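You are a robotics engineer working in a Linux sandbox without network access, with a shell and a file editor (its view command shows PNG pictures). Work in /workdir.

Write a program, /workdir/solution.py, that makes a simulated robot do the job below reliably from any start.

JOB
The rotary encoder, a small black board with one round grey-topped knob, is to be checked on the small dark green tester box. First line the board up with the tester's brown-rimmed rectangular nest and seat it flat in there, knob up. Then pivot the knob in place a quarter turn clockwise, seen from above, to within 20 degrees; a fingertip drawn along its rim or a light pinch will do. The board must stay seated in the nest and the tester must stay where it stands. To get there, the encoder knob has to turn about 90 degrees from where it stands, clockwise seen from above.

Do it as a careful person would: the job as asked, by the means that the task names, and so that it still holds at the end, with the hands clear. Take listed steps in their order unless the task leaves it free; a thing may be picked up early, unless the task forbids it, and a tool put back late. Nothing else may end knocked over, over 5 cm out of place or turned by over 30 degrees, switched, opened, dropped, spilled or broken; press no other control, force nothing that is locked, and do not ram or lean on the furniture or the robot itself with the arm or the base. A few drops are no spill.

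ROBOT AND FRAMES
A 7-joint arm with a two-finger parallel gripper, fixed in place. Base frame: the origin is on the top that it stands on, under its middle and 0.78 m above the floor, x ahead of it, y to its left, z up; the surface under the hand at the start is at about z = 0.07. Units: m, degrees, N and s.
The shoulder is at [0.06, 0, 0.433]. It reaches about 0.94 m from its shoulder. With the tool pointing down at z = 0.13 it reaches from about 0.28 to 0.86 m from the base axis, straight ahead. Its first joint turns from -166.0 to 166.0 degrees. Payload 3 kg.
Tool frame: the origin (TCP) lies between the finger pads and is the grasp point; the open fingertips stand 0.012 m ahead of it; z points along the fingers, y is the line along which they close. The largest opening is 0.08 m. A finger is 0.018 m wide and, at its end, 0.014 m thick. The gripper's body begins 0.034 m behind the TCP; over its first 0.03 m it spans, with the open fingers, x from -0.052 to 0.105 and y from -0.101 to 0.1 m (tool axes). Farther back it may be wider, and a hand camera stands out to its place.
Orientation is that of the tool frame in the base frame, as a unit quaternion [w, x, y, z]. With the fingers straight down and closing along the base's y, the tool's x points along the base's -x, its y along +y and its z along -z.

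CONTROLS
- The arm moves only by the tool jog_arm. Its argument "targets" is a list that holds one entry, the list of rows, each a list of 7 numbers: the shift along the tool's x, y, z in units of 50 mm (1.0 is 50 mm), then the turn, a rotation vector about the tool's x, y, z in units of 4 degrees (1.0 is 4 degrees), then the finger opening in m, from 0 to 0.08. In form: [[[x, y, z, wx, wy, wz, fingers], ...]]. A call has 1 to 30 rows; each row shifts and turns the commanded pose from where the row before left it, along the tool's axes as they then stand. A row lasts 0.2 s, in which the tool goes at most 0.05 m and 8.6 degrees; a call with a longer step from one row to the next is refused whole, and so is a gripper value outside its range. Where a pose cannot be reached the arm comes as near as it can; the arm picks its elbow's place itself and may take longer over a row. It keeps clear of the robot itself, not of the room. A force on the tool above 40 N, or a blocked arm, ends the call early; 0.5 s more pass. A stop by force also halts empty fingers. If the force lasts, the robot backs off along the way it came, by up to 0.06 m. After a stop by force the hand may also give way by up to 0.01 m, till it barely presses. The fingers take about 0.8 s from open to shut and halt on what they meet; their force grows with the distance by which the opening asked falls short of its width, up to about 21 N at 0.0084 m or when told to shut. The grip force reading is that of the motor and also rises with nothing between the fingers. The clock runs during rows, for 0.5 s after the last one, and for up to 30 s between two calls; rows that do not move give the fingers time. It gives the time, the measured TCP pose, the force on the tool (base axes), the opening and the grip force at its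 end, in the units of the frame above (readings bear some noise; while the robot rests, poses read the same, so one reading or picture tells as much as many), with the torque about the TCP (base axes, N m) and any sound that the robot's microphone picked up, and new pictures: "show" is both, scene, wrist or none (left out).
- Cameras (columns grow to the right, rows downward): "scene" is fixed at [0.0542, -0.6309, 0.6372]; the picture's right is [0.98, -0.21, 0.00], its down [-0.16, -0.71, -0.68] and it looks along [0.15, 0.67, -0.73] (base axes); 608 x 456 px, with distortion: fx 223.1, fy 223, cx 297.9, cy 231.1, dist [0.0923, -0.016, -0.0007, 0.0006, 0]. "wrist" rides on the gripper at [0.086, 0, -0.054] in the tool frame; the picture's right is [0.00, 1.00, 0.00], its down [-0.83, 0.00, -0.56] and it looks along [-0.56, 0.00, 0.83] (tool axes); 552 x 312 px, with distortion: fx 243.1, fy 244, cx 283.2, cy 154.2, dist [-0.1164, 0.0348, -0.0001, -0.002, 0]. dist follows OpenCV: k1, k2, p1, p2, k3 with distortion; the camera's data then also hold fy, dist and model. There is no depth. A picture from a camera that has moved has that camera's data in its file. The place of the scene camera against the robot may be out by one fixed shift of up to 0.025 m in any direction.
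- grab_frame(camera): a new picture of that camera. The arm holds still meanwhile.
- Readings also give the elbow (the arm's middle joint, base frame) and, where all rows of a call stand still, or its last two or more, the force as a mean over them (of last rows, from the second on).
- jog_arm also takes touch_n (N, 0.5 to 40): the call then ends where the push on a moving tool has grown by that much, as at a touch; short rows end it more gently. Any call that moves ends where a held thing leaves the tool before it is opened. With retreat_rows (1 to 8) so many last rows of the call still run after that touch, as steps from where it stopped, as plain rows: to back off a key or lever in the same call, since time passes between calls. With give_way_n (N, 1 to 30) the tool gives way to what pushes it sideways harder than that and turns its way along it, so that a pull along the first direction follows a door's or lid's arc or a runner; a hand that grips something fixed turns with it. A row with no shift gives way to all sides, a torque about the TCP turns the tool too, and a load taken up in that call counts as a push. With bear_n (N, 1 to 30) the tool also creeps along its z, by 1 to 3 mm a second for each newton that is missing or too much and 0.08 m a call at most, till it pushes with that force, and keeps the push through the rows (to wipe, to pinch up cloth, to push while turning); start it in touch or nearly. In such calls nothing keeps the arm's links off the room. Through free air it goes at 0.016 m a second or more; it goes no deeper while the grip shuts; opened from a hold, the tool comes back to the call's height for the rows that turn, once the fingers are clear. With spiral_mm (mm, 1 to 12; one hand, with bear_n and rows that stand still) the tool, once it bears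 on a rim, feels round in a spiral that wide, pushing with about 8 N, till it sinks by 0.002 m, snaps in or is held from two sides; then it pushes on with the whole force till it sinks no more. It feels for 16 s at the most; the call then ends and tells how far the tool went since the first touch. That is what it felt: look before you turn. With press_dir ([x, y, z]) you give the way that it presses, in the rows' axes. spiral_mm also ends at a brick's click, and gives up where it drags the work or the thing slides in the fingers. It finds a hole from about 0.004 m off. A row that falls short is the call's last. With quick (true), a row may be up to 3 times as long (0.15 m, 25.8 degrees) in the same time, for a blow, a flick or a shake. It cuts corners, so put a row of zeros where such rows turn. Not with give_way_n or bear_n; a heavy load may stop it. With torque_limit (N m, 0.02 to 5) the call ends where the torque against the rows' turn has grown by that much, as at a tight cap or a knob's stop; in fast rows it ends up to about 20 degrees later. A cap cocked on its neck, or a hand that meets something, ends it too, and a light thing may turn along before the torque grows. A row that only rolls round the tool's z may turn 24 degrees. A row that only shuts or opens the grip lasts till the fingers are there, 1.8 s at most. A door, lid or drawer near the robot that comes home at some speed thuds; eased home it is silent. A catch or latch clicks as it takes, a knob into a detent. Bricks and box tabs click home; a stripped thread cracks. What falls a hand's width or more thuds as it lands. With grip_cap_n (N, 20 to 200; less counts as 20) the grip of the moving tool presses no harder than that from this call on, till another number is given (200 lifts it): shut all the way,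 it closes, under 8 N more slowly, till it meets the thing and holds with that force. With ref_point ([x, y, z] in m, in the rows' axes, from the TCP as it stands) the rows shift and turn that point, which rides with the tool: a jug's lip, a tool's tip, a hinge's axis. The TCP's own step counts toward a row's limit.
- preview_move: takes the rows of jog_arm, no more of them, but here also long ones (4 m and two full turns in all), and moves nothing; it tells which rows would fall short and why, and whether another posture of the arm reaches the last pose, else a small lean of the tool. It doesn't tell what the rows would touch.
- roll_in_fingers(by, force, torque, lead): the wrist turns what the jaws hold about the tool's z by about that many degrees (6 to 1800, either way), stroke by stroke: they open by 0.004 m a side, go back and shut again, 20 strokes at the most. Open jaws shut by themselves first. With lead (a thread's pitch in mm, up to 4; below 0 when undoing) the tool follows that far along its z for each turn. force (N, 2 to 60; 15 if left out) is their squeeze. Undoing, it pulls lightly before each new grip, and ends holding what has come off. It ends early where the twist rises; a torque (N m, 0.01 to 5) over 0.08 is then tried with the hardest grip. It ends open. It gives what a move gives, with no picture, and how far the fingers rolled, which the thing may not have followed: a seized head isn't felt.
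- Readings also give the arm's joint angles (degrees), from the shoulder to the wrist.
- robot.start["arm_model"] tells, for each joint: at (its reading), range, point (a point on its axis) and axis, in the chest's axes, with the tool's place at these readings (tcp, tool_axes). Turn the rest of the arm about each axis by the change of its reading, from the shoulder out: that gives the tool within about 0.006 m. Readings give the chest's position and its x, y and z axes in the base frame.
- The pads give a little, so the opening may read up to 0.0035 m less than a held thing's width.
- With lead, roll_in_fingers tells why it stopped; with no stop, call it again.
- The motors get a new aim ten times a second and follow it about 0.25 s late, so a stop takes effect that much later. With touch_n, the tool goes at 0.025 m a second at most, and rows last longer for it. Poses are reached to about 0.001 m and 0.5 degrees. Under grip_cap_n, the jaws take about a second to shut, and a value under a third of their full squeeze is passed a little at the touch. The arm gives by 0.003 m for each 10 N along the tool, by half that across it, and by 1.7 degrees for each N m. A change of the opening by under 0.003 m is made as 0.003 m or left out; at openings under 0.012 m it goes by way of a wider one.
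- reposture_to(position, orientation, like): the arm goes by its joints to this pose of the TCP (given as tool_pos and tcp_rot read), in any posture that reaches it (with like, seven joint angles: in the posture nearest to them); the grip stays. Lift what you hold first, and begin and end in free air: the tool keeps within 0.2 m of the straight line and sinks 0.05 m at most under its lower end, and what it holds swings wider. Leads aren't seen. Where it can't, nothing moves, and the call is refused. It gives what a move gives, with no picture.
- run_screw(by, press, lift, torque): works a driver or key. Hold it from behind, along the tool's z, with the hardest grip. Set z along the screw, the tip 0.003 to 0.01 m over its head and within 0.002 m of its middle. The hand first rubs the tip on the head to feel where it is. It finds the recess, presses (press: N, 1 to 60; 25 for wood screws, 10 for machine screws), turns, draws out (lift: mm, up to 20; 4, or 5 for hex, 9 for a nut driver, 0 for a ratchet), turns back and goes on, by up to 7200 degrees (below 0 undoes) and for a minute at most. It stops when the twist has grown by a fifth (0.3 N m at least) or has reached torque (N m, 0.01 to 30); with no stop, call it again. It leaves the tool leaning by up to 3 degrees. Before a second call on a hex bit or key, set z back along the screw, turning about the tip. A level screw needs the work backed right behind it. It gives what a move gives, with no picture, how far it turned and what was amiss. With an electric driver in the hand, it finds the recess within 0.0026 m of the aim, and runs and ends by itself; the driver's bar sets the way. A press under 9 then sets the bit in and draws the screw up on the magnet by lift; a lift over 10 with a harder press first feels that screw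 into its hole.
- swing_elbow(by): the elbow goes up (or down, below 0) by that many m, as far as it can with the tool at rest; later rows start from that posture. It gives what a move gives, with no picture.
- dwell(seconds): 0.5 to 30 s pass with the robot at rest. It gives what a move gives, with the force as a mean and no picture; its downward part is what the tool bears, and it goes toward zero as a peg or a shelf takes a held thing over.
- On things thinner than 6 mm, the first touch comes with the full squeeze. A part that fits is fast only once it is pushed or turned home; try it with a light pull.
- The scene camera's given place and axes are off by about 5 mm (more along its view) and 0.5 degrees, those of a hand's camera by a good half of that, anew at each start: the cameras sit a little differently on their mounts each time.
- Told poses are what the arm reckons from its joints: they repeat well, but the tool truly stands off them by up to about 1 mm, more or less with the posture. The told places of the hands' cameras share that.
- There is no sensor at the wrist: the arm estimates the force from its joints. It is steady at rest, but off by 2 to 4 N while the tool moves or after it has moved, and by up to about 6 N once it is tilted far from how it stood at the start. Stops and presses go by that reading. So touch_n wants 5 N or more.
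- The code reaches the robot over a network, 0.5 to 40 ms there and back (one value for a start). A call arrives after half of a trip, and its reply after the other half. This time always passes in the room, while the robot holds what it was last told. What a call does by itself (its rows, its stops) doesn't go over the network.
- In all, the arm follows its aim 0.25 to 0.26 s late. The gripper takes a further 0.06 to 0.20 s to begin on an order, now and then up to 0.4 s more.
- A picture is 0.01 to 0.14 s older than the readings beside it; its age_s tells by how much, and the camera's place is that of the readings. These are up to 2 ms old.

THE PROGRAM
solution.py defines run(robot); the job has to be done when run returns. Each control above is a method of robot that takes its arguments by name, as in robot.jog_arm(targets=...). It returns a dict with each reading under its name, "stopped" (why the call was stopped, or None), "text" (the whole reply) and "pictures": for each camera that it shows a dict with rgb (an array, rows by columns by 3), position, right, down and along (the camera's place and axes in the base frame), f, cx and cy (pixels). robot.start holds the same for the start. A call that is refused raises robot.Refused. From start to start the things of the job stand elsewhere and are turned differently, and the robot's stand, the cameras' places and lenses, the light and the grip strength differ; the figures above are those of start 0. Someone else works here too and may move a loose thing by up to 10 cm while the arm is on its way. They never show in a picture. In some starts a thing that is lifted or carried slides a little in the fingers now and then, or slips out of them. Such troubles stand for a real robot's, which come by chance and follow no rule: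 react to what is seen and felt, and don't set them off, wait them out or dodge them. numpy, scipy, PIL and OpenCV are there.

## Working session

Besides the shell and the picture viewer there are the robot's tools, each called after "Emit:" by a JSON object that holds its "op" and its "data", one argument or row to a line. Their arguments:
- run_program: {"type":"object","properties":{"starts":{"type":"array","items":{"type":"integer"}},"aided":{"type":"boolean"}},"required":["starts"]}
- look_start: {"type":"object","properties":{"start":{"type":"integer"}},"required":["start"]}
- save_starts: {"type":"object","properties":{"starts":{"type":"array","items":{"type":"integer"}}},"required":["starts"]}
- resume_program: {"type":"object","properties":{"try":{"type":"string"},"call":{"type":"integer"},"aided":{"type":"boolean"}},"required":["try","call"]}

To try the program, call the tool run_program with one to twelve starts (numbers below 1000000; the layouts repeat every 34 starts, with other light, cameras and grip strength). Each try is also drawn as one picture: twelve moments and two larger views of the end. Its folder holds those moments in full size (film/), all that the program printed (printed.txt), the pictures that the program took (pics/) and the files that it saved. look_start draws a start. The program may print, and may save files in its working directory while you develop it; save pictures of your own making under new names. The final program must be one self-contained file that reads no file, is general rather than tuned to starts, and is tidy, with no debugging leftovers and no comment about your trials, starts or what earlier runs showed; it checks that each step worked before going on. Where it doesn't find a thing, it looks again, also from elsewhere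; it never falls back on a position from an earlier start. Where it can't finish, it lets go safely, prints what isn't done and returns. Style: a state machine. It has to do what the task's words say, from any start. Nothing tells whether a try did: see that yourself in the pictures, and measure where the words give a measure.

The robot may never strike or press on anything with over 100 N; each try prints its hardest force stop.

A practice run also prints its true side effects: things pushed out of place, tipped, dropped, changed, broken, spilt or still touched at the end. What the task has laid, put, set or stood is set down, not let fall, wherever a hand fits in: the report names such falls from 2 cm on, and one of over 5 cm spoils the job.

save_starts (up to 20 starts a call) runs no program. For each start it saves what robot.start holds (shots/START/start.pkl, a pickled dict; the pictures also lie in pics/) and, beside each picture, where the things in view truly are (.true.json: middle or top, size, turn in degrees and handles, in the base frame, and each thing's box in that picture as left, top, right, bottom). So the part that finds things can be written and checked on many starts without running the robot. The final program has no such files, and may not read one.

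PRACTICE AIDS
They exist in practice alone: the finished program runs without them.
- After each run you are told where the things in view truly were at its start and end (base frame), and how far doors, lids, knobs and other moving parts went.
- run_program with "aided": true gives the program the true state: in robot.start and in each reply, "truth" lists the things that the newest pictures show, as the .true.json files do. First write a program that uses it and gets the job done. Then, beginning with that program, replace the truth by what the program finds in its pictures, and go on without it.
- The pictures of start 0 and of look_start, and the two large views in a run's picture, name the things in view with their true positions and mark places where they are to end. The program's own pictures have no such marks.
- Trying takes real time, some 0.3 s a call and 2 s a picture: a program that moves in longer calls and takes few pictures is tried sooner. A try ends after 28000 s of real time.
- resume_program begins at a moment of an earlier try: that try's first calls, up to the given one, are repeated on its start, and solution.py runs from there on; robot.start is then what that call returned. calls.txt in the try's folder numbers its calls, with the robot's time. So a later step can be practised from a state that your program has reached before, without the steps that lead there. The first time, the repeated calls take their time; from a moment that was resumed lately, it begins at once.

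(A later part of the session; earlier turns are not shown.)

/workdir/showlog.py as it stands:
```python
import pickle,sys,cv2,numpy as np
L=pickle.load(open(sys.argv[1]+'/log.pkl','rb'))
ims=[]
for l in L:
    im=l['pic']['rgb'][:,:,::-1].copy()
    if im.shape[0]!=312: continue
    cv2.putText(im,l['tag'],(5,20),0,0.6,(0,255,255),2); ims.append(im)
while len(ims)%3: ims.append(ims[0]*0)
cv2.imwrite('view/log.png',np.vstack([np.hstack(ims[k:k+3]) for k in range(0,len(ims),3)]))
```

View /workdir/view/z.png

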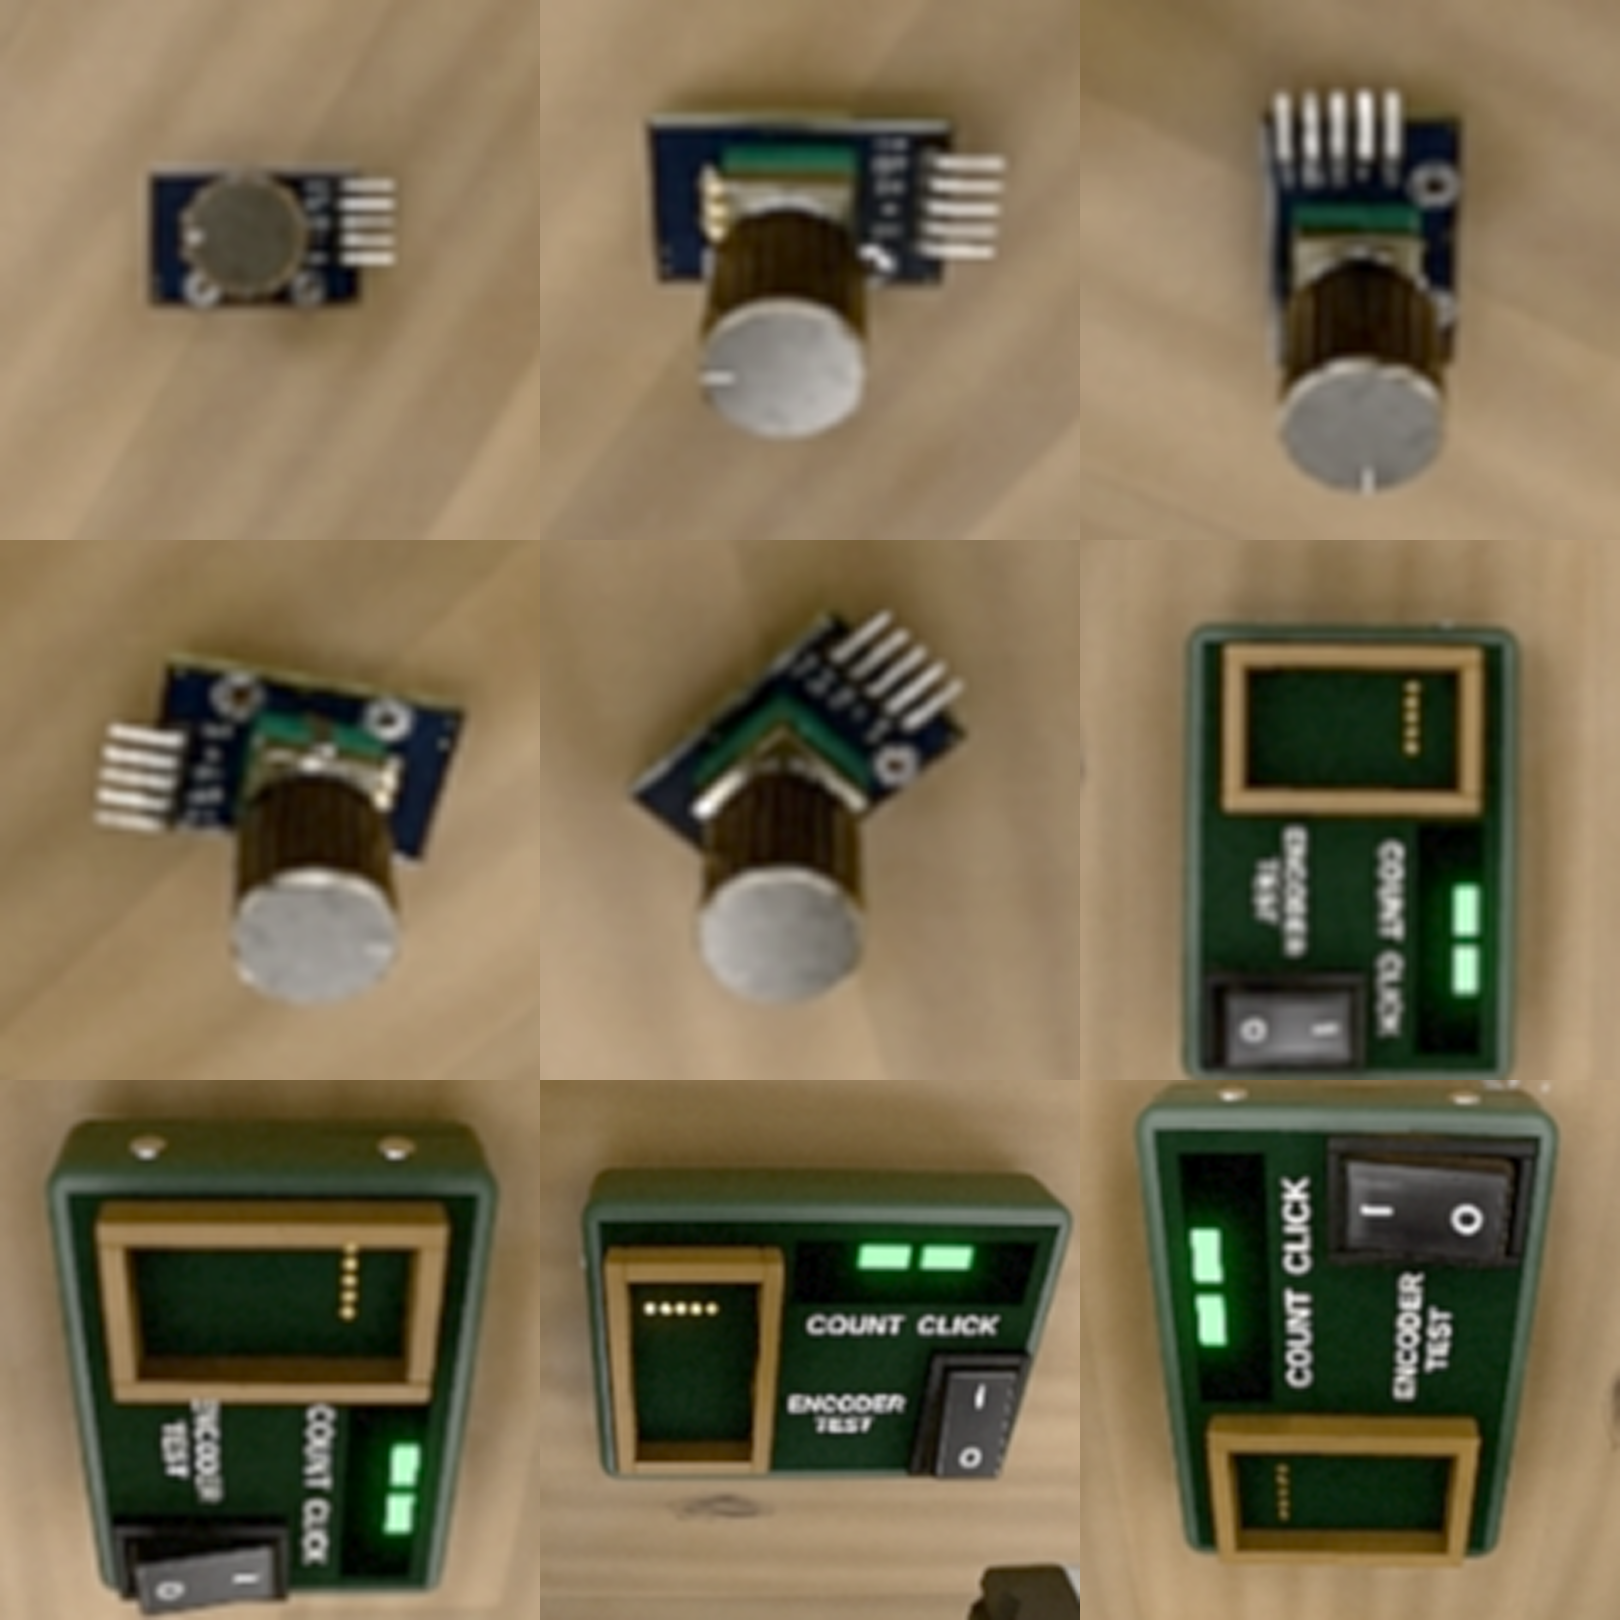

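```bash
cd /workdir; cat > lib0.py <<'E'
import numpy as np, pickle, math
from scipy.spatial.transform import Rotation as Rot
def Rq(q): return Rot.from_quat([q[1],q[2],q[3],q[0]]).as_matrix()
def down(yaw,pitch=0):
    c,s=math.cos(math.radians(yaw)),math.sin(math.radians(yaw))
    R=np.array([[-c,-s,0],[-s,c,0],[0,0,-1.]]).T
    return R@Rot.from_euler('y',pitch,degrees=True).as_matrix()
def wrap(a): return (a+180)%360-180
def az(p): return math.degrees(math.atan2(p[1],p[0]))
class Arm:
    def __init__(s,robot):
        s.r=robot; s.last=robot.start; s.open=0.08; s.log=[]; s.yaw=0; s.pitch=0
        s.cp=s.p; s.cR=s.R
    @property
    def p(s): return np.array(s.last['tool_pos'])
    @property
    def R(s): return Rq(s.last['tcp_rot'])
    def go(s,p,yaw=None,pitch=0,step=0.04,turn=7.0,**kw):
        yaw=s.yaw if yaw is None else yaw
        p=np.array(p,float); p0,R0=s.cp,s.cR
        n=max(1,int(math.ceil(max(np.linalg.norm(p-p0)/step,math.hypot(yaw-s.yaw,pitch-s.pitch)/turn))))
        rows=[]; pp,RR=p0,R0
        for i in range(1,n+1):
            t=i/n; pi=p0+(p-p0)*t; Ri=down(s.yaw+(yaw-s.yaw)*t,s.pitch+(pitch-s.pitch)*t)
            rows.append([float(v) for v in [*(RR.T@(pi-pp)/0.05),*(np.degrees(Rot.from_matrix(RR.T@Ri).as_rotvec())/4),s.open]])
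            pp,RR=pi,Ri
        s.yaw,s.pitch=yaw,pitch; s.cp,s.cR=pp,RR
        for k in range(0,len(rows),30):
            s.last=s.r.jog_arm(targets=[rows[k:k+30]],**kw)
            if s.last['stopped']:
                print('STOP',s.last['stopped']); s.cp,s.cR=s.p,s.R; break
        s.brief()
        return s.last
    def brief(s):
        l=s.last
        print(' t',l['time_s'],'err',((s.p-s.cp)*1e3).round(1),np.degrees(Rot.from_matrix(s.cR.T@s.R).as_rotvec()).round(2),'F',l['wrist_force'],l['ft_torque'],'w',l['gripper_width'],l['grip_force'],'q',l['joint angles'],'el',l['elbow'],{k:v for k,v in l.items() if k not in ('stopped', 'text', 'time_s', 'tool_pos', 'tcp_rot', 'wrist_force', 'ft_torque', 'gripper_width', 'grip_force', 'joint angles', 'elbow', "joints allow a turn about the tool's z of", 'chest position', 'chest axes','truth','pictures')})
    def grip(s,w,n=1,**kw):
        s.open=w
        s.last=s.r.jog_arm(targets=[[[0,0,0,0,0,0,w]]*n],**kw); s.brief(); return s.last
    def snap(s,tag,cam='wrist'):
        r=s.r.grab_frame(camera=cam)
        s.log.append(dict(tag=tag,pic=r['pictures'][cam],p=s.p,R=s.R,truth=r.get('truth'),last={k:v for k,v in s.last.items() if k not in('pictures','truth')},keys=list(r.keys())))
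        if r.get('truth'):
            T=things(r)
            e=T.get('rotary encoder',{});k=T.get('encoder knob',{});n=T.get('encoder nest',{})
            print(tag,'tcp',s.p,'yaw',round(s.yaw,1),'enc',e.get('centre'),e.get('yaw'),e.get('tilt'),'knob',k.get('centre'),k.get('now'),'nest',n.get('top'),n.get('yaw'))
        return r
    def save(s): pickle.dump(s.log,open('log.pkl','wb'))
def things(r):
    return {x['name']:x for x in r['truth']}
E
cat lib0.py > solution.py; cat >> solution.py <<'E'
def run(robot):
    a=Arm(robot)
    try: job(robot,a)
    finally: a.save()
def job(robot,a):
    T=things(robot.start)
    def camview(tag,target,yaw,pitch,dist):
        R=down(yaw,pitch)
        al=R@np.array([-0.5628,0,0.8266])
        p=target-al*dist-R@np.array([0.086,0,-0.054])
        a.go(p,yaw,pitch); T.update(things(a.snap(tag)))
    e=np.array(T['rotary encoder']['centre']); n=np.array(T['encoder nest']['top'])
    ey=T['rotary encoder']['yaw']; ny=T['encoder nest']['yaw']
    a.go([n[0],n[1],0.25],ny); T.update(things(a.snap('over')))
    camview('n_0',n,ny,0,0.13)
    a.go(a.cp+[0,0,0.05])
    best=None
    for rel in (0,180,90,-90):
        for k1 in (-360,0,360):
            for k2 in (-360,0,360):
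                y1=ey+rel+k1; y2=ny+rel+k2
                c=max(abs(y1-az(e)-45),abs(y2-az(n)-45))+(0 if rel in(0,180) else 40)
                if best is None or c<best[0]: best=(c,rel,y1,y2)
    _,rel,y1,y2=best; print(best)
    k=np.array(T['encoder knob']['centre'])
    a.go([k[0],k[1],0.19],y1); T.update(things(a.snap('e_hi')))
    k=np.array(T['encoder knob']['centre'])
    a.open=0.04
    a.go([k[0],k[1],0.125],y1); T.update(things(a.snap('e_lo')))
    k=np.array(T['encoder knob']['centre'])
    y1+=wrap(T['rotary encoder']['yaw']-ey)
    a.go([k[0],k[1],0.099],y1,step=0.01); a.snap('pre')
    a.grip(0.02); a.grip(0.012); a.grip(0.008); a.grip(0.0); a.snap('grip')
    a.go([k[0],k[1],0.135],step=0.01); a.snap('lift')
    n=np.array(T['encoder nest']['top'])
    c,s=math.cos(math.radians(ny)),math.sin(math.radians(ny))
    off=np.array([[c,-s],[s,c]])@np.array([-0.0003,-0.003])
    t=n[:2]+off
    a.go([t[0],t[1],0.145],y2,step=0.02); T.update(things(a.snap('hover')))
    if a.last['gripper_width']<0.005:
        a.grip(0.08); a.go([a.cp[0],a.cp[1],0.25]); a.snap('lost'); a.snap('lost','scene'); return
    n=np.array(T['encoder nest']['top']); t=n[:2]+off
    a.go([t[0],t[1],0.128],step=0.01); a.snap('hover2')
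    a.go([t[0],t[1],0.114],step=0.002,touch_n=5); a.snap('down')
    a.grip(0.03); a.snap('open')
    a.go(a.cp+[0,0,0.025],step=0.01); T.update(things(a.snap('seated')))
    k=np.array(T['encoder knob']['centre'])
    y3=az(k)+90
    a.go(a.cp,y3); a.snap('seated2')
    a.go([k[0],k[1],0.119],step=0.01)
    a.grip(0.012); a.snap('pinch')
    a.go(a.cp,y3-45,turn=4);a.snap('half')
    a.go(a.cp,y3-90,turn=4);a.snap('turned')
    a.grip(0.03)
    a.go(a.cp+[0,0,0.025],step=0.01); a.snap('end')
    a.go(a.cp+[0,0,0.1])
E
```

```text
(no output)
```

Emit:
{"op": "run_program", "data": {
  "starts": [0],
  "aided": true
}}

```text
start 0: the program ran to its end; ended at 20 s after 24 calls; force stops 0; side effects: none; picture: runs/004_start0/film.png
truly, at the start (base frame, m): rotary encoder middle [0.167, -0.462, 0.077], turned -14.0 degrees; encoder nest top [0.349, -0.462, 0.09], turned -45.0 degrees; encoder knob middle [0.166, -0.465, 0.093], turned to 0.0 degrees (shut 0.0, open 360.0); hot plate switch middle [0.456, -0.256, 0.097], turned to -12.0 degrees (shut -12.0, open 12.0); positioning module middle [0.576, -0.011, 0.36], turned -44.0 degrees; capacitor middle [0.523, 0.029, 0.437], turned -45.0 degrees; display module middle [0.616, -0.045, 0.293], turned -42.0 degrees; motion sensor board middle [0.667, -0.099, 0.297], turned -39.0 degrees; reflow hot plate middle [0.54, -0.231, 0.104], turned -45.0 degrees; display module middle [0.578, -0.006, 0.293], turned -46.0 degrees; positioning drawer middle [0.614, -0.008, 0.37], slid to 0.0 (shut 0.0, open 0.115); motion sensor board middle [0.702, -0.135, 0.297], turned -37.0 degrees; spares drawer middle [0.704, -0.098, 0.435], slid to 0.0 (shut 0.0, open 0.115); relays drawer middle [0.704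, -0.098, 0.37], slid to 0.0 (shut 0.0, open 0.115); displays drawer middle [0.614, -0.008, 0.304], slid to 0.0 (shut 0.0, open 0.115); capacitor middle [0.472, 0.08, 0.437], turned -44.0 degrees
truly, at the end (base frame, m): rotary encoder middle [0.246, -0.425, 0.077], turned -30.0 degrees; encoder nest top [0.349, -0.462, 0.09], turned -45.0 degrees; encoder knob middle [0.245, -0.428, 0.093], turned to 0.0 degrees (shut 0.0, open 360.0); encoder tester switch middle [0.377, -0.504, 0.094], turned to 12.0 degrees (shut -12.0, open 12.0); encoder tester middle [0.364, -0.477, 0.083], turned -45.0 degrees; probe lead middle [0.543, -0.483, 0.077]; hot plate switch middle [0.456, -0.256, 0.097], turned to -12.0 degrees (shut -12.0, open 12.0); probe lead middle [0.612, -0.456, 0.08]; meter dial middle [0.629, -0.36, 0.11], turned to -60.0 degrees (shut -60.0, open 60.0); reflow hot plate middle [0.54, -0.231, 0.104], turned -45.0 degrees; multimeter middle [0.634, -0.356, 0.093], turned -45.0 degrees; parts scale middle [0.255, -0.155, 0.08], turned -45.0 degrees; test probe middle [0.707, -0.544, 0.077], turned -45.0 degrees; test probe middle [0.743, -0.509, 0.077], turned -45.0 degrees; power resistor middle [0.758, -0.458, 0.077], turned -45.0 degrees
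truly, parts that move: encoder knob turns from 0 (shut) to 360 (open) degrees: 0 at the start, 0 to 0 on the way, 0 at the end; hot plate switch turns from -12 (shut) to 12 (open) degrees: -12 at the start, -12 to -12 on the way, -12 at the end; positioning drawer slides from 0 (shut) to 115 (open) mm: 0 at the start, 0 to 0 on the way, 0 at the end; spares drawer slides from 0 (shut) to 115 (open) mm: 0 at the start, 0 to 0 on the way, 0 at the end; relays drawer slides from 0 (shut) to 115 (open) mm: 0 at the start, 0 to 0 on the way, 0 at the end; displays drawer slides from 0 (shut) to 115 (open) mm: 0 at the start, 0 to 0 on the way, 0 at the end; encoder tester switch turns from -12 (shut) to 12 (open) degrees: 12 at the start, 12 to 12 on the way, 12 at the end; meter dial turns from -60 (shut) to 60 (open) degrees: -60 at the start, -60 to -60 on the way, -60 at the end
.6541] {}
pre tcp [ 0.2142 -0.4426  0.0988] yaw -21.0 enc [0.246, -0.425, 0.077] -30.0 0 knob [0.245, -0.428, 0.093] 0.0 nest [0.349, -0.462, 0.09] -45.0
 t 11.0 err [ 0.2 -0.6 -0.2] [ 0.09 -0.13 -0.02] F [-1.6, -0.2, 1.3] [0.0, -0.39, -0.19] w 0.02 0.0 q [-39.8, 33.5, -23.3, 136.3, 46.5, 17.4, -83.7] el [0.2219, -0.177, 0.6551] {'mean force': [-1.52, -0.21, 1.28]}
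 t 11.9 err [ 0.2 -0.6 -0.2] [ 0.09 -0.13 -0.02] F [-1.4, -0.2, 1.2] [0.01, -0.35, -0.19] w 0.0119 0.1 q [-39.9, 33.5, -23.3, 136.3, 46.5, 17.4, -83.7] el [0.2219, -0.177, 0.6551] {'mean force': [-1.53, -0.21, 1.29]}
 t 13.2 err [ 0.1 -0.6  0.2] [ 0.09 -0.13 -0.02] F [-0.3, 0.4, 0.7] [0.0, -0.15, -0.23] w 0.0081 0.1 q [-39.8, 33.5, -23.3, 136.4, 46.4, 17.4, -83.6] el [0.2209, -0.1771, 0.6549] {'mean force': [-0.69, 0.25, 0.74]}
 t 14.1 err [ 0.1 -0.6  0.2] [ 0.09 -0.13 -0.02] F [-0.2, 0.4, 0.7] [0.01, -0.15, -0.24] w 0.0 16.1 q [-39.8, 33.5, -23.3, 136.4, 46.4, 17.4, -83.6] el [0.2209, -0.1771, 0.6549] {'mean force': [-0.31, 0.4, 0.66]}
grip tcp [ 0.2141 -0.4426  0.0992] yaw -21.0 enc [0.246, -0.425, 0.077] -30.0 0 knob [0.245, -0.428, 0.093] 0.0 nest [0.349, -0.462, 0.09] -45.0
 t 15.4 err [0.8 0.  0. ] [ 0.09 -0.13  0.09] F [-0.5, -0.3, -0.7] [0.16, -0.01, -0.27] w 0.0 16.5 q [-34.9, 27.9, -29.3, 139.2, 40.5, 20.6, -78.9] el [0.2102, -0.1541, 0.679] {}
lift tcp [ 0.2148 -0.442   0.135 ] yaw -21.0 enc [0.246, -0.425, 0.077] -30.0 0 knob [0.245, -0.428, 0.093] 0.0 nest [0.349, -0.462, 0.09] -45.0
 t 17.3 err [ 0.4 -0.4  0.6] [-0.21  0.09  0.18] F [-1.7, -1.1, 0.5] [0.04, -0.14, -0.13] w 0.0 16.8 q [-20.6, 36.1, -34.8, 124.3, 40.6, 31.4, -40.9] el [0.2691, -0.1289, 0.648] {}
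hover tcp [ 0.3471 -0.4643  0.1456] yaw -45.0 enc [0.246, -0.425, 0.077] -30.0 0 knob [0.245, -0.428, 0.093] 0.0 nest [0.349, -0.462, 0.09] -45.0
 t 18.9 err [ 0.5 -0.3  0.5] [-0.21  0.09  0.18] F [-1.6, -1.1, 0.7] [0.04, -0.13, -0.13] w 0.0795 0.1 q [-20.6, 36.1, -34.7, 124.3, 40.7, 31.3, -41.0] el [0.2691, -0.1289, 0.648] {'mean force': [-1.69, -1.09, 0.59]}
 t 20.0 err [-0.2  0.1  0.6] [-0.3  -0.12  0.13] F [0.6, -0.1, -0.7] [-0.04, -0.12, -0.18] w 0.0795 0.0 q [-11.1, 22.3, -47.0, 127.3, 26.0, 40.1, -31.2] el [0.2172, -0.0921, 0.704] {}
lost tcp [ 0.3465 -0.4638  0.2506] yaw -45.0 enc [0.246, -0.425, 0.077] -30.0 0 knob [0.245, -0.428, 0.093] 0.0 nest [0.349, -0.462, 0.09] -45.0
lost tcp [ 0.3465 -0.4638  0.2506] yaw -45.0 enc [0.246, -0.425, 0.077] -30.0 0 knob [0.245, -0.428, 0.093] 0.0 nest [0.349, -0.462, 0.09] -45.0
```

```bash
cd /workdir; head -12 runs/004_start0/printed.txt; python3 showlog.py runs/004_start0
```

```text
 t 2.7 err [ 0.5 -0.2  0.2] [-0.02  0.26 -0.23] F [-0.2, -0.1, 0.2] [0.02, -0.1, -0.05] w 0.08 0.1 q [-11.7, 22.1, -46.1, 127.1, 24.8, 40.1, -30.3] el [0.216, -0.0928, 0.704] {}
over tcp [ 0.3495 -0.4622  0.2502] yaw -45.0 enc [0.167, -0.462, 0.077] -14.0 0 knob [0.166, -0.465, 0.093] 0.0 nest [0.349, -0.462, 0.09] -45.0
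 t 3.8 err [0.6 0.2 0.1] [-0.12  0.3  -0.23] F [0.2, -0.3, 1.2] [0.15, -0.1, -0.23] w 0.08 0.2 q [-22.4, 37.0, -32.8, 121.9, 38.1, 31.9, -38.6] el [0.2702, -0.1352, 0.6441] {}
n_0 tcp [ 0.3587 -0.4709  0.1436] yaw -45.0 enc [0.167, -0.462, 0.077] -14.0 0 knob [0.166, -0.465, 0.093] 0.0 nest [0.349, -0.462, 0.09] -45.0
 t 5.5 err [0.1 0.3 0.3] [-0.15 -0.06 -0.08] F [0.5, 0.5, -0.4] [0.12, 0.08, -0.11] w 0.08 0.1 q [-17.3, 30.9, -39.2, 123.8, 33.6, 36.1, -35.6] el [0.2519, -0.1139, 0.671] {}
(37.06780974130428, 0, -14.0, -45.0)
 t 7.2 err [0.1 0.  0.4] [-0.01 -0.11 -0.11] F [1.2, -0.6, -0.5] [0.06, 0.07, -0.2] w 0.08 0.0 q [-35.5, 19.6, -37.8, 140.6, 27.7, 26.3, -83.1] el [0.1669, -0.138, 0.7091] {}
e_hi tcp [ 0.1661 -0.465   0.1904] yaw -14.0 enc [0.167, -0.462, 0.077] -14.0 0 knob [0.166, -0.465, 0.093] 0.0 nest [0.349, -0.462, 0.09] -45.0
 t 8.1 err [ 0.3 -0.2 -0.6] [-0.01 -0.11 -0.11] F [0.1, 0.7, 0.5] [-0.07, -0.05, -0.21] w 0.04 0.1 q [-43.6, 30.2, -27.2, 136.9, 41.3, 20.5, -93.1] el [0.1949, -0.1812, 0.669] {}
e_lo tcp [ 0.1663 -0.4652  0.1244] yaw -14.0 enc [0.215, -0.439, 0.077] -21.0 0 knob [0.214, -0.442, 0.093] 0.0 nest [0.349, -0.462, 0.09] -45.0
 t 9.9 err [ 0.2 -0.6 -0.2] [ 0.23 -0.04  0.09] F [-1.5, -0.2, 1.3] [0.01, -0.38, -0.18] w 0.04 0.1 q [-39.8, 33.6, -23.3, 136.3, 46.5, 17.4, -83.6] el [0.2221, -0.177, 0.6541] {}
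pre tcp [ 0.2142 -0.4426  0.0988] yaw -21.0 enc [0.246, -0.425, 0.077] -30.0 0 knob [0.245, -0.428, 0.093] 0.0 nest [0.349, -0.462, 0.09] -45.0
```

View /workdir/view/log.png

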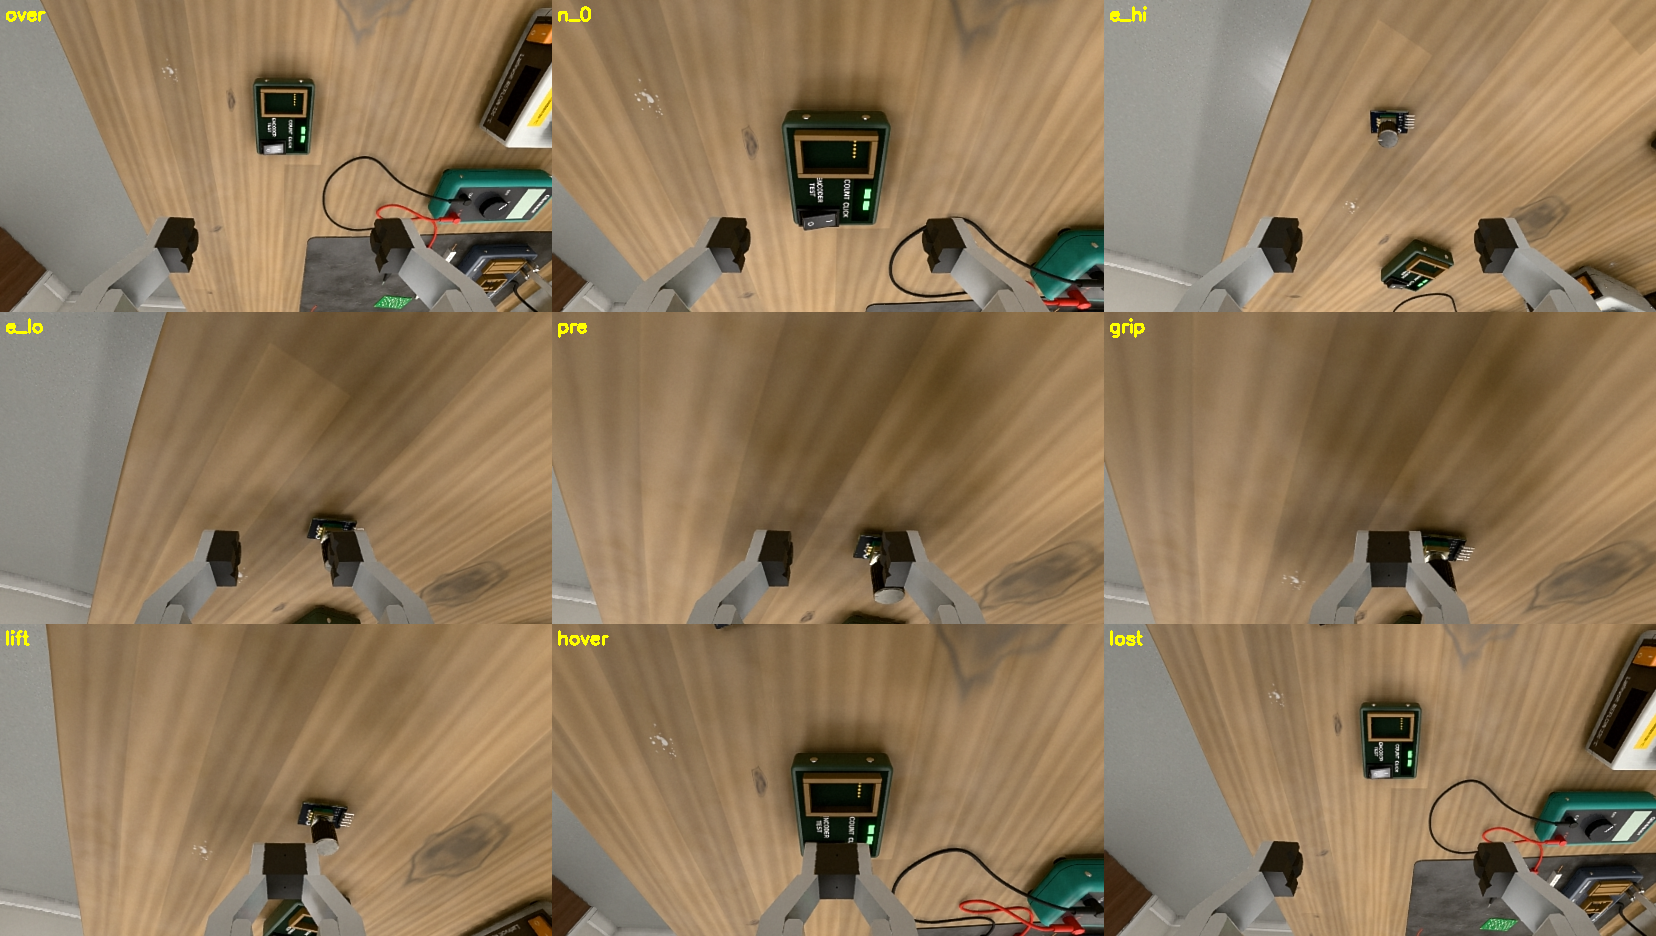

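```bash
cd /workdir; cat lib0.py > solution.py; cat >> solution.py <<'E'
def run(robot):
    a=Arm(robot)
    try: job(robot,a)
    finally: a.save()
def job(robot,a):
    T=things(robot.start)
    def camview(tag,target,yaw,pitch,dist):
        R=down(yaw,pitch)
        al=R@np.array([-0.5628,0,0.8266])
        p=target-al*dist-R@np.array([0.086,0,-0.054])
        a.go(p,yaw,pitch); T.update(things(a.snap(tag)))
    def K(): return np.array(T['encoder knob']['centre'])
    n=np.array(T['encoder nest']['top']); ny=T['encoder nest']['yaw']
    a.go([n[0],n[1],0.25],ny); T.update(things(a.snap('over')))
    for it in range(4):
        e=np.array(T['rotary encoder']['centre']); ey=T['rotary encoder']['yaw']
        best=None
        for rel in (0,180,90,-90):
            for k1 in (-360,0,360):
                for k2 in (-360,0,360):
                    y1=ey+rel+k1; y2=ny+rel+k2
                    c=max(abs(y1-az(e)-45),abs(y2-az(n)-45))+(0 if rel in(0,180) else 40)
                    if best is None or c<best[0]: best=(c,rel,y1,y2)
        _,rel,y1,y2=best; print(best)
        k=K(); a.open=0.05
        a.go([k[0],k[1],0.16],y1); T.update(things(a.snap('e_hi')))
        if np.linalg.norm(K()-k)>0.0015: robot.dwell(seconds=1); T.update(things(a.snap('e_hi'))); continue
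        a.go([k[0],k[1],0.12],y1); T.update(things(a.snap('e_lo')))
        if np.linalg.norm(K()-k)>0.0015: a.go(a.cp+[0,0,0.04]); T.update(things(a.snap('e_hi'))); continue
        a.go([k[0],k[1],0.099],y1,step=0.01); T.update(things(a.snap('pre')))
        if np.linalg.norm(K()-k)>0.0015: a.go(a.cp+[0,0,0.06]); T.update(things(a.snap('e_hi'))); continue
        break
    a.grip(0.02); a.grip(0.012); a.grip(0.0); a.snap('grip')
    a.go([k[0],k[1],0.135],step=0.01); a.snap('lift')
    n=np.array(T['encoder nest']['top'])
    c,s=math.cos(math.radians(ny)),math.sin(math.radians(ny))
    off=np.array([[c,-s],[s,c]])@np.array([-0.0003,-0.003])
    t=n[:2]+off
    a.go([t[0],t[1],0.145],y2,step=0.02); T.update(things(a.snap('hover')))
    if a.last['gripper_width']<0.005:
        a.grip(0.08); a.go([a.cp[0],a.cp[1],0.25]); a.snap('lost'); a.snap('lost','scene'); return
    n=np.array(T['encoder nest']['top']); t=n[:2]+off
    a.go([t[0],t[1],0.128],step=0.01); a.snap('hover2')
    a.go([t[0],t[1],0.114],step=0.002,touch_n=5); a.snap('down')
    a.grip(0.03); a.snap('open')
    a.go(a.cp+[0,0,0.025],step=0.01); T.update(things(a.snap('seated')))
    k=K()
    y3=az(k)+90
    a.go(a.cp,y3); a.snap('seated2')
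    a.go([k[0],k[1],0.119],step=0.01)
    a.grip(0.012); a.snap('pinch')
    a.go(a.cp,y3-45,turn=4);a.snap('half')
    a.go(a.cp,y3-90,turn=4);a.snap('turned')
    a.grip(0.03)
    a.go(a.cp+[0,0,0.025],step=0.01); a.snap('end')
    a.go(a.cp+[0,0,0.1])
E
```

```text
(no output)
```

Emit:
{"op": "run_program", "data": {
  "starts": [0],
  "aided": true
}}

```text
start 0: the program ran to its end; ended at 38 s after 37 calls; force stops 0; side effects: none; picture: runs/005_start0/film.png
truly, at the start (base frame, m): rotary encoder middle [0.167, -0.462, 0.077], turned -14.0 degrees; encoder nest top [0.349, -0.462, 0.09], turned -45.0 degrees; encoder knob middle [0.166, -0.465, 0.093], turned to 0.0 degrees (shut 0.0, open 360.0); hot plate switch middle [0.456, -0.256, 0.097], turned to -12.0 degrees (shut -12.0, open 12.0); positioning module middle [0.576, -0.011, 0.36], turned -44.0 degrees; capacitor middle [0.523, 0.029, 0.437], turned -45.0 degrees; display module middle [0.616, -0.045, 0.293], turned -42.0 degrees; motion sensor board middle [0.667, -0.099, 0.297], turned -39.0 degrees; reflow hot plate middle [0.54, -0.231, 0.104], turned -45.0 degrees; display module middle [0.578, -0.006, 0.293], turned -46.0 degrees; positioning drawer middle [0.614, -0.008, 0.37], slid to 0.0 (shut 0.0, open 0.115); motion sensor board middle [0.702, -0.135, 0.297], turned -37.0 degrees; spares drawer middle [0.704, -0.098, 0.435], slid to 0.0 (shut 0.0, open 0.115); relays drawer middle [0.704, -0.098, 0.37], slid to 0.0 (shut 0.0, open 0.115); displays drawer middle [0.614, -0.008, 0.304], slid to 0.0 (shut 0.0, open 0.115); capacitor middle [0.472, 0.08, 0.437], turned -44.0 degrees
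truly, at the end (base frame, m): rotary encoder middle [0.349, -0.462, 0.097], turned -49.0 degrees; encoder nest top [0.349, -0.462, 0.09], turned -45.0 degrees; encoder knob middle [0.346, -0.464, 0.113], turned to 86.4 degrees (shut 0.0, open 360.0); encoder tester switch middle [0.377, -0.504, 0.094], turned to 12.0 degrees (shut -12.0, open 12.0); encoder tester middle [0.364, -0.477, 0.083], turned -45.0 degrees; probe lead middle [0.543, -0.483, 0.077]; hot plate switch middle [0.456, -0.256, 0.097], turned to -12.0 degrees (shut -12.0, open 12.0); probe lead middle [0.612, -0.456, 0.08]; meter dial middle [0.629, -0.36, 0.11], turned to -60.0 degrees (shut -60.0, open 60.0); reflow hot plate middle [0.54, -0.231, 0.104], turned -45.0 degrees; multimeter middle [0.634, -0.356, 0.093], turned -45.0 degrees; parts scale middle [0.255, -0.155, 0.08], turned -45.0 degrees; test probe middle [0.707, -0.544, 0.077], turned -45.0 degrees; test probe middle [0.743, -0.509, 0.077], turned -45.0 degrees; power resistor middle [0.758, -0.458, 0.077], turned -45.0 degrees
truly, parts that move: encoder knob turns from 0 (shut) to 360 (open) degrees: 0 at the start, 0 to 86.4 on the way, 86.4 at the end; hot plate switch turns from -12 (shut) to 12 (open) degrees: -12 at the start, -12 to -12 on the way, -12 at the end; positioning drawer slides from 0 (shut) to 115 (open) mm: 0 at the start, 0 to 0 on the way, 0 at the end; spares drawer slides from 0 (shut) to 115 (open) mm: 0 at the start, 0 to 0 on the way, 0 at the end; relays drawer slides from 0 (shut) to 115 (open) mm: 0 at the start, 0 to 0 on the way, 0 at the end; displays drawer slides from 0 (shut) to 115 (open) mm: 0 at the start, 0 to 0 on the way, 0 at the end; encoder tester switch turns from -12 (shut) to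 12 (open) degrees: 12 at the start, 12 to 12 on the way, 12 at the end; meter dial turns from -60 (shut) to 60 (open) degrees: -60 at the start, -60 to -60 on the way, -60 at the end
03, -0.27] w 0.0299 0.0 q [-21.1, 36.1, -34.0, 124.4, 40.2, 30.6, -40.7] el [0.269, -0.13, 0.648] {}
seated tcp [ 0.3471 -0.4643  0.1431] yaw -45.0 enc [0.349, -0.462, 0.097] -44.0 0 knob [0.347, -0.464, 0.113] 0.7 nest [0.349, -0.462, 0.09] -45.0
 t 27.1 err [ 0.   0.  -1.1] [ 0.    0.   -0.19] F [0.8, -0.3, -0.5] [0.07, -0.05, -0.3] w 0.0299 0.1 q [-36.9, 31.4, -19.2, 125.9, 22.9, 26.0, -111.3] el [0.228, -0.16, 0.6621] {}
seated2 tcp [ 0.3473 -0.4645  0.1432] yaw 36.8 enc [0.349, -0.462, 0.097] -44.0 0 knob [0.347, -0.464, 0.113] 0.7 nest [0.349, -0.462, 0.09] -45.0
 t 28.2 err [-0.4 -0.1 -0.5] [ 0.    0.   -0.04] F [-0.8, -0.2, 2.0] [0.03, -0.35, -0.06] w 0.0299 0.0 q [-38.7, 34.8, -17.0, 124.8, 24.6, 23.5, -112.4] el [0.236, -0.1719, 0.648] {}
 t 29.1 err [-0.5 -0.1 -0.4] [ 0.    0.   -0.04] F [-0.8, -0.3, 2.2] [0.04, -0.35, -0.07] w 0.0145 5.2 q [-38.7, 34.8, -17.0, 124.8, 24.7, 23.5, -112.4] el [0.236, -0.1719, 0.648] {'mean force': [-0.8, -0.21, 2.07]}
pinch tcp [ 0.3465 -0.4641  0.1186] yaw 36.8 enc [0.349, -0.462, 0.097] -44.0 0 knob [0.347, -0.464, 0.113] 0.7 nest [0.349, -0.462, 0.09] -45.0
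 t 32.1 err [-0.8  0.  -0.4] [-0.13 -0.22  0.05] F [-0.8, -0.6, 0.7] [0.16, -0.16, -0.01] w 0.0145 5.4 q [-29.6, 37.1, -25.3, 123.8, 36.1, 26.3, -75.2] el [0.2601, -0.1541, 0.6399] {}
half tcp [ 0.3462 -0.464   0.1186] yaw -8.2 enc [0.349, -0.462, 0.097] -48.0 0 knob [0.346, -0.464, 0.113] 42.5 nest [0.349, -0.462, 0.09] -45.0
 t 35.0 err [-0.8  0.1 -0.4] [-0.1   0.05  0.02] F [1.0, 0.5, -0.6] [-0.07, 0.03, -0.24] w 0.0145 5.6 q [-22.1, 39.9, -32.5, 122.9, 44.4, 29.5, -35.4] el [0.2799, -0.1371, 0.6311] {}
turned tcp [ 0.3462 -0.4639  0.1186] yaw -53.2 enc [0.349, -0.462, 0.097] -49.0 0 knob [0.346, -0.464, 0.113] 86.4 nest [0.349, -0.462, 0.09] -45.0
 t 36.0 err [-0.8  0.1 -0.5] [0.   0.   0.02] F [0.9, 0.5, -0.7] [-0.07, 0.03, -0.24] w 0.0296 0.1 q [-22.1, 39.9, -32.5, 122.8, 44.4, 29.5, -35.4] el [0.2799, -0.1371, 0.6311] {'mean force': [0.96, 0.57, -0.64]}
 t 37.1 err [-1.2  0.7 -0.4] [0.   0.   0.02] F [-0.5, 0.7, -1.6] [-0.12, -0.21, -0.32] w 0.0296 0.2 q [-20.0, 36.5, -35.2, 124.4, 41.5, 31.3, -33.5] el [0.271, -0.1269, 0.6473] {}
end tcp [ 0.3458 -0.4633  0.1436] yaw -53.2 enc [0.349, -0.462, 0.097] -49.0 0 knob [0.346, -0.464, 0.113] 86.4 nest [0.349, -0.462, 0.09] -45.0
 t 38.2 err [-1.2  0.3 -0.3] [-0.1   0.05  0.02] F [1.2, -0.9, -0.7] [0.21, -0.03, -0.23] w 0.0296 0.0 q [-9.5, 24.1, -48.5, 127.2, 28.6, 39.9, -24.9] el [0.2261, -0.091, 0.699] {}
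```

```bash
cd /workdir; head -42 runs/005_start0/printed.txt | cut -c1-230; python3 showlog.py runs/005_start0
```

```text
 t 2.7 err [0.3 0.  0.7] [-0.02  0.26  0.13] F [-0.2, -0.5, 0.1] [0.06, -0.09, -0.1] w 0.08 0.1 q [-11.5, 22.0, -46.2, 127.2, 24.8, 40.0, -29.9] el [0.216, -0.0918, 0.705] {}
over tcp [ 0.3493 -0.462   0.2507] yaw -45.0 enc [0.167, -0.462, 0.077] -14.0 0 knob [0.166, -0.465, 0.093] 0.0 nest [0.349, -0.462, 0.09] -45.0
(37.06780974130428, 0, -14.0, -45.0)
 t 4.4 err [0.4 0.1 0.5] [-0.16 -0.33  0.14] F [0.4, 0.6, 1.0] [-0.05, -0.02, -0.16] w 0.0499 0.1 q [-38.4, 24.8, -33.7, 139.0, 35.6, 24.1, -88.6] el [0.184, -0.157, 0.691] {}
e_hi tcp [ 0.1664 -0.4649  0.1605] yaw -14.0 enc [0.167, -0.462, 0.077] -14.0 0 knob [0.166, -0.465, 0.093] 0.0 nest [0.349, -0.462, 0.09] -45.0
 t 5.5 err [0.6 0.3 0.3] [-0.24 -0.09  0.25] F [1.2, -0.5, 0.8] [0.06, 0.2, -0.05] w 0.0499 0.0 q [-43.9, 30.8, -26.7, 136.6, 42.1, 20.4, -93.3] el [0.197, -0.1831, 0.6671] {}
e_lo tcp [ 0.1666 -0.4647  0.1203] yaw -14.0 enc [0.167, -0.462, 0.077] -14.0 0 knob [0.166, -0.465, 0.093] 0.0 nest [0.349, -0.462, 0.09] -45.0
 t 6.6 err [0.7 0.1 0.1] [-0.24 -0.09 -0.22] F [1.6, 0.8, 2.0] [-0.04, 0.08, -0.04] w 0.0499 0.1 q [-46.8, 34.0, -23.2, 134.9, 44.8, 18.5, -95.8] el [0.2001, -0.1969, 0.653] {}
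pre tcp [ 0.1667 -0.4649  0.0991] yaw -14.0 enc [0.167, -0.462, 0.077] -14.0 0 knob [0.166, -0.465, 0.093] 0.0 nest [0.349, -0.462, 0.09] -45.0
 t 8.5 err [ 0.6 -0.8 -0.1] [-0.24 -0.09 -0.11] F [1.7, 1.2, 1.2] [-0.11, 0.09, -0.02] w 0.02 0.0 q [-46.9, 34.1, -23.3, 134.8, 44.7, 18.6, -95.8] el [0.2001, -0.1969, 0.6519] {'mean force': [1.57, 0.78, 1.87]}
 t 14.0 err [ 0.6 -0.8 -0.2] [-0.24 -0.09 -0.11] F [1.7, 1.1, 1.2] [-0.11, 0.1, -0.03] w 0.0145 5.7 q [-46.9, 34.1, -23.3, 134.8, 44.7, 18.6, -95.8] el [0.2001, -0.1969, 0.6519] {'mean force': [1.68, 1.09, 1.21]}
 t 15.4 err [ 0.6 -0.8 -0.2] [-0.24 -0.09 -0.11] F [1.8, 1.2, 1.3] [-0.13, 0.11, -0.02] w 0.0139 18.9 q [-46.9, 34.1, -23.3, 134.8, 44.7, 18.6, -95.8] el [0.2001, -0.1969, 0.6519] {'mean force': [1.69, 1.07, 1.27]}
grip tcp [ 0.1666 -0.4658  0.0988] yaw -14.0 enc [0.167, -0.462, 0.077] -14.0 0 knob [0.166, -0.465, 0.093] 0.0 nest [0.349, -0.462, 0.09] -45.0
 t 16.7 err [ 0.  -0.1 -0.2] [-0.24 -0.09 -0.11] F [0.3, -0.5, -1.4] [0.12, -0.04, -0.13] w 0.0139 18.6 q [-42.5, 28.5, -28.8, 137.5, 39.2, 21.7, -91.6] el [0.191, -0.1739, 0.6759] {}
lift tcp [ 0.166  -0.4651  0.1348] yaw -14.0 enc [0.166, -0.462, 0.113] -14.0 0 knob [0.165, -0.465, 0.129] 0.0 nest [0.349, -0.462, 0.09] -45.0
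 t 19.3 err [ 0.7 -0.2  0. ] [ 0.11 -0.04 -0.33] F [-1.2, 0.4, 0.5] [-0.13, -0.27, -0.17] w 0.0139 18.6 q [-20.6, 36.1, -34.5, 124.4, 40.2, 30.9, -41.0] el [0.2689, -0.1288, 0.648] {}
hover tcp [ 0.3474 -0.4641  0.145 ] yaw -45.0 enc [0.349, -0.461, 0.123] -45.0 0 knob [0.347, -0.463, 0.139] 0.0 nest [0.349, -0.462, 0.09] -45.0
 t 20.2 err [ 0.4 -0.4  0.4] [ 0.11 -0.04  0.03] F [0.4, 0.7, 0.3] [-0.04, -0.15, -0.02] w 0.0139 18.7 q [-22.3, 38.2, -32.5, 123.5, 42.1, 29.6, -41.9] el [0.275, -0.136, 0.638] {}
hover2 tcp [ 0.3471 -0.4643  0.1284] yaw -45.0 enc [0.349, -0.461, 0.107] -45.0 0 knob [0.346, -0.464, 0.123] 0.0 nest [0.349, -0.462, 0.09] -45.0
STOP stopped in row 7: the force on the tool changed by as much as was asked; the commanded pose now lies on the row's line, as far along as the tool got
 t 22.1 err [0. 0. 0.] [0. 0. 0.] F [-0.8, -1.1, 1.7] [-0.02, -0.21, -0.06] w 0.0139 18.5 q [-23.2, 39.4, -31.4, 122.9, 42.9, 28.9, -42.5] el [0.2771, -0.1399, 0.6331] {'heard': 'click, click', 'stopped in row 7': "the force on th
down tcp [ 0.3473 -0.4645  0.1193] yaw -45.0 enc [0.349, -0.462, 0.097] -44.0 0 knob [0.347, -0.464, 0.113] 0.7 nest [0.349, -0.462, 0.09] -45.0
 t 23.0 err [ 0.   0.  -0.1] [0. 0. 0.] F [-0.7, -0.8, 1.1] [-0.02, -0.2, -0.06] w 0.0299 0.0 q [-23.2, 39.4, -31.4, 122.9, 43.0, 28.9, -42.5] el [0.2771, -0.1399, 0.6331] {'mean force': [-0.76, -0.81, 1.34]}
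open tcp [ 0.3473 -0.4645  0.1192] yaw -45.0 enc [0.349, -0.462, 0.097] -44.0 0 knob [0.347, -0.464, 0.113] 0.7 nest [0.349, -0.462, 0.09] -45.0
 t 24.1 err [-0.2  0.2 -1.2] [ 0.11 -0.04  0.03] F [1.2, 0.7, -1.0] [-0.09, 0.03, -0.27] w 0.0299 0.0 q [-21.1, 36.1, -34.0, 124.4, 40.2, 30.6, -40.7] el [0.269, -0.13, 0.648] {}
seated tcp [ 0.3471 -0.4643  0.1431] yaw -45.0 enc [0.349, -0.462, 0.097] -44.0 0 knob [0.347, -0.464, 0.113] 0.7 nest [0.349, -0.462, 0.09] -45.0
 t 27.1 err [ 0.   0.  -1.1] [ 0.    0.   -0.19] F [0.8, -0.3, -0.5] [0.07, -0.05, -0.3] w 0.0299 0.1 q [-36.9, 31.4, -19.2, 125.9, 22.9, 26.0, -111.3] el [0.228, -0.16, 0.6621] {}
seated2 tcp [ 0.3473 -0.4645  0.1432] yaw 36.8 enc [0.349, -0.462, 0.097] -44.0 0 knob [0.347, -0.464, 0.113] 0.7 nest [0.349, -0.462, 0.09] -45.0
 t 28.2 err [-0.4 -0.1 -0.5] [ 0.    0.   -0.04] F [-0.8, -0.2, 2.0] [0.03, -0.35, -0.06] w 0.0299 0.0 q [-38.7, 34.8, -17.0, 124.8, 24.6, 23.5, -112.4] el [0.236, -0.1719, 0.648] {}
 t 29.1 err [-0.5 -0.1 -0.4] [ 0.    0.   -0.04] F [-0.8, -0.3, 2.2] [0.04, -0.35, -0.07] w 0.0145 5.2 q [-38.7, 34.8, -17.0, 124.8, 24.7, 23.5, -112.4] el [0.236, -0.1719, 0.648] {'mean force': [-0.8, -0.21, 2.07]}
pinch tcp [ 0.3465 -0.4641  0.1186] yaw 36.8 enc [0.349, -0.462, 0.097] -44.0 0 knob [0.347, -0.464, 0.113] 0.7 nest [0.349, -0.462, 0.09] -45.0
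 t 32.1 err [-0.8  0.  -0.4] [-0.13 -0.22  0.05] F [-0.8, -0.6, 0.7] [0.16, -0.16, -0.01] w 0.0145 5.4 q [-29.6, 37.1, -25.3, 123.8, 36.1, 26.3, -75.2] el [0.2601, -0.1541, 0.6399] {}
half tcp [ 0.3462 -0.464   0.1186] yaw -8.2 enc [0.349, -0.462, 0.097] -48.0 0 knob [0.346, -0.464, 0.113] 42.5 nest [0.349, -0.462, 0.09] -45.0
 t 35.0 err [-0.8  0.1 -0.4] [-0.1   0.05  0.02] F [1.0, 0.5, -0.6] [-0.07, 0.03, -0.24] w 0.0145 5.6 q [-22.1, 39.9, -32.5, 122.9, 44.4, 29.5, -35.4] el [0.2799, -0.1371, 0.6311] {}
turned tcp [ 0.3462 -0.4639  0.1186] yaw -53.2 enc [0.349, -0.462, 0.097] -49.0 0 knob [0.346, -0.464, 0.113] 86.4 nest [0.349, -0.462, 0.09] -45.0
 t 36.0 err [-0.8  0.1 -0.5] [0.   0.   0.02] F [0.9, 0.5, -0.7] [-0.07, 0.03, -0.24] w 0.0296 0.1 q [-22.1, 39.9, -32.5, 122.8, 44.4, 29.5, -35.4] el [0.2799, -0.1371, 0.6311] {'mean force': [0.96, 0.57, -0.64]}
 t 37.1 err [-1.2  0.7 -0.4] [0.   0.   0.02] F [-0.5, 0.7, -1.6] [-0.12, -0.21, -0.32] w 0.0296 0.2 q [-20.0, 36.5, -35.2, 124.4, 41.5, 31.3, -33.5] el [0.271, -0.1269, 0.6473] {}
end tcp [ 0.3458 -0.4633  0.1436] yaw -53.2 enc [0.349, -0.462, 0.097] -49.0 0 knob [0.346, -0.464, 0.113] 86.4 nest [0.349, -0.462, 0.09] -45.0
 t 38.2 err [-1.2  0.3 -0.3] [-0.1   0.05  0.02] F [1.2, -0.9, -0.7] [0.21, -0.03, -0.23] w 0.0296 0.0 q [-9.5, 24.1, -48.5, 127.2, 28.6, 39.9, -24.9] el [0.2261, -0.091, 0.699] {}
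```

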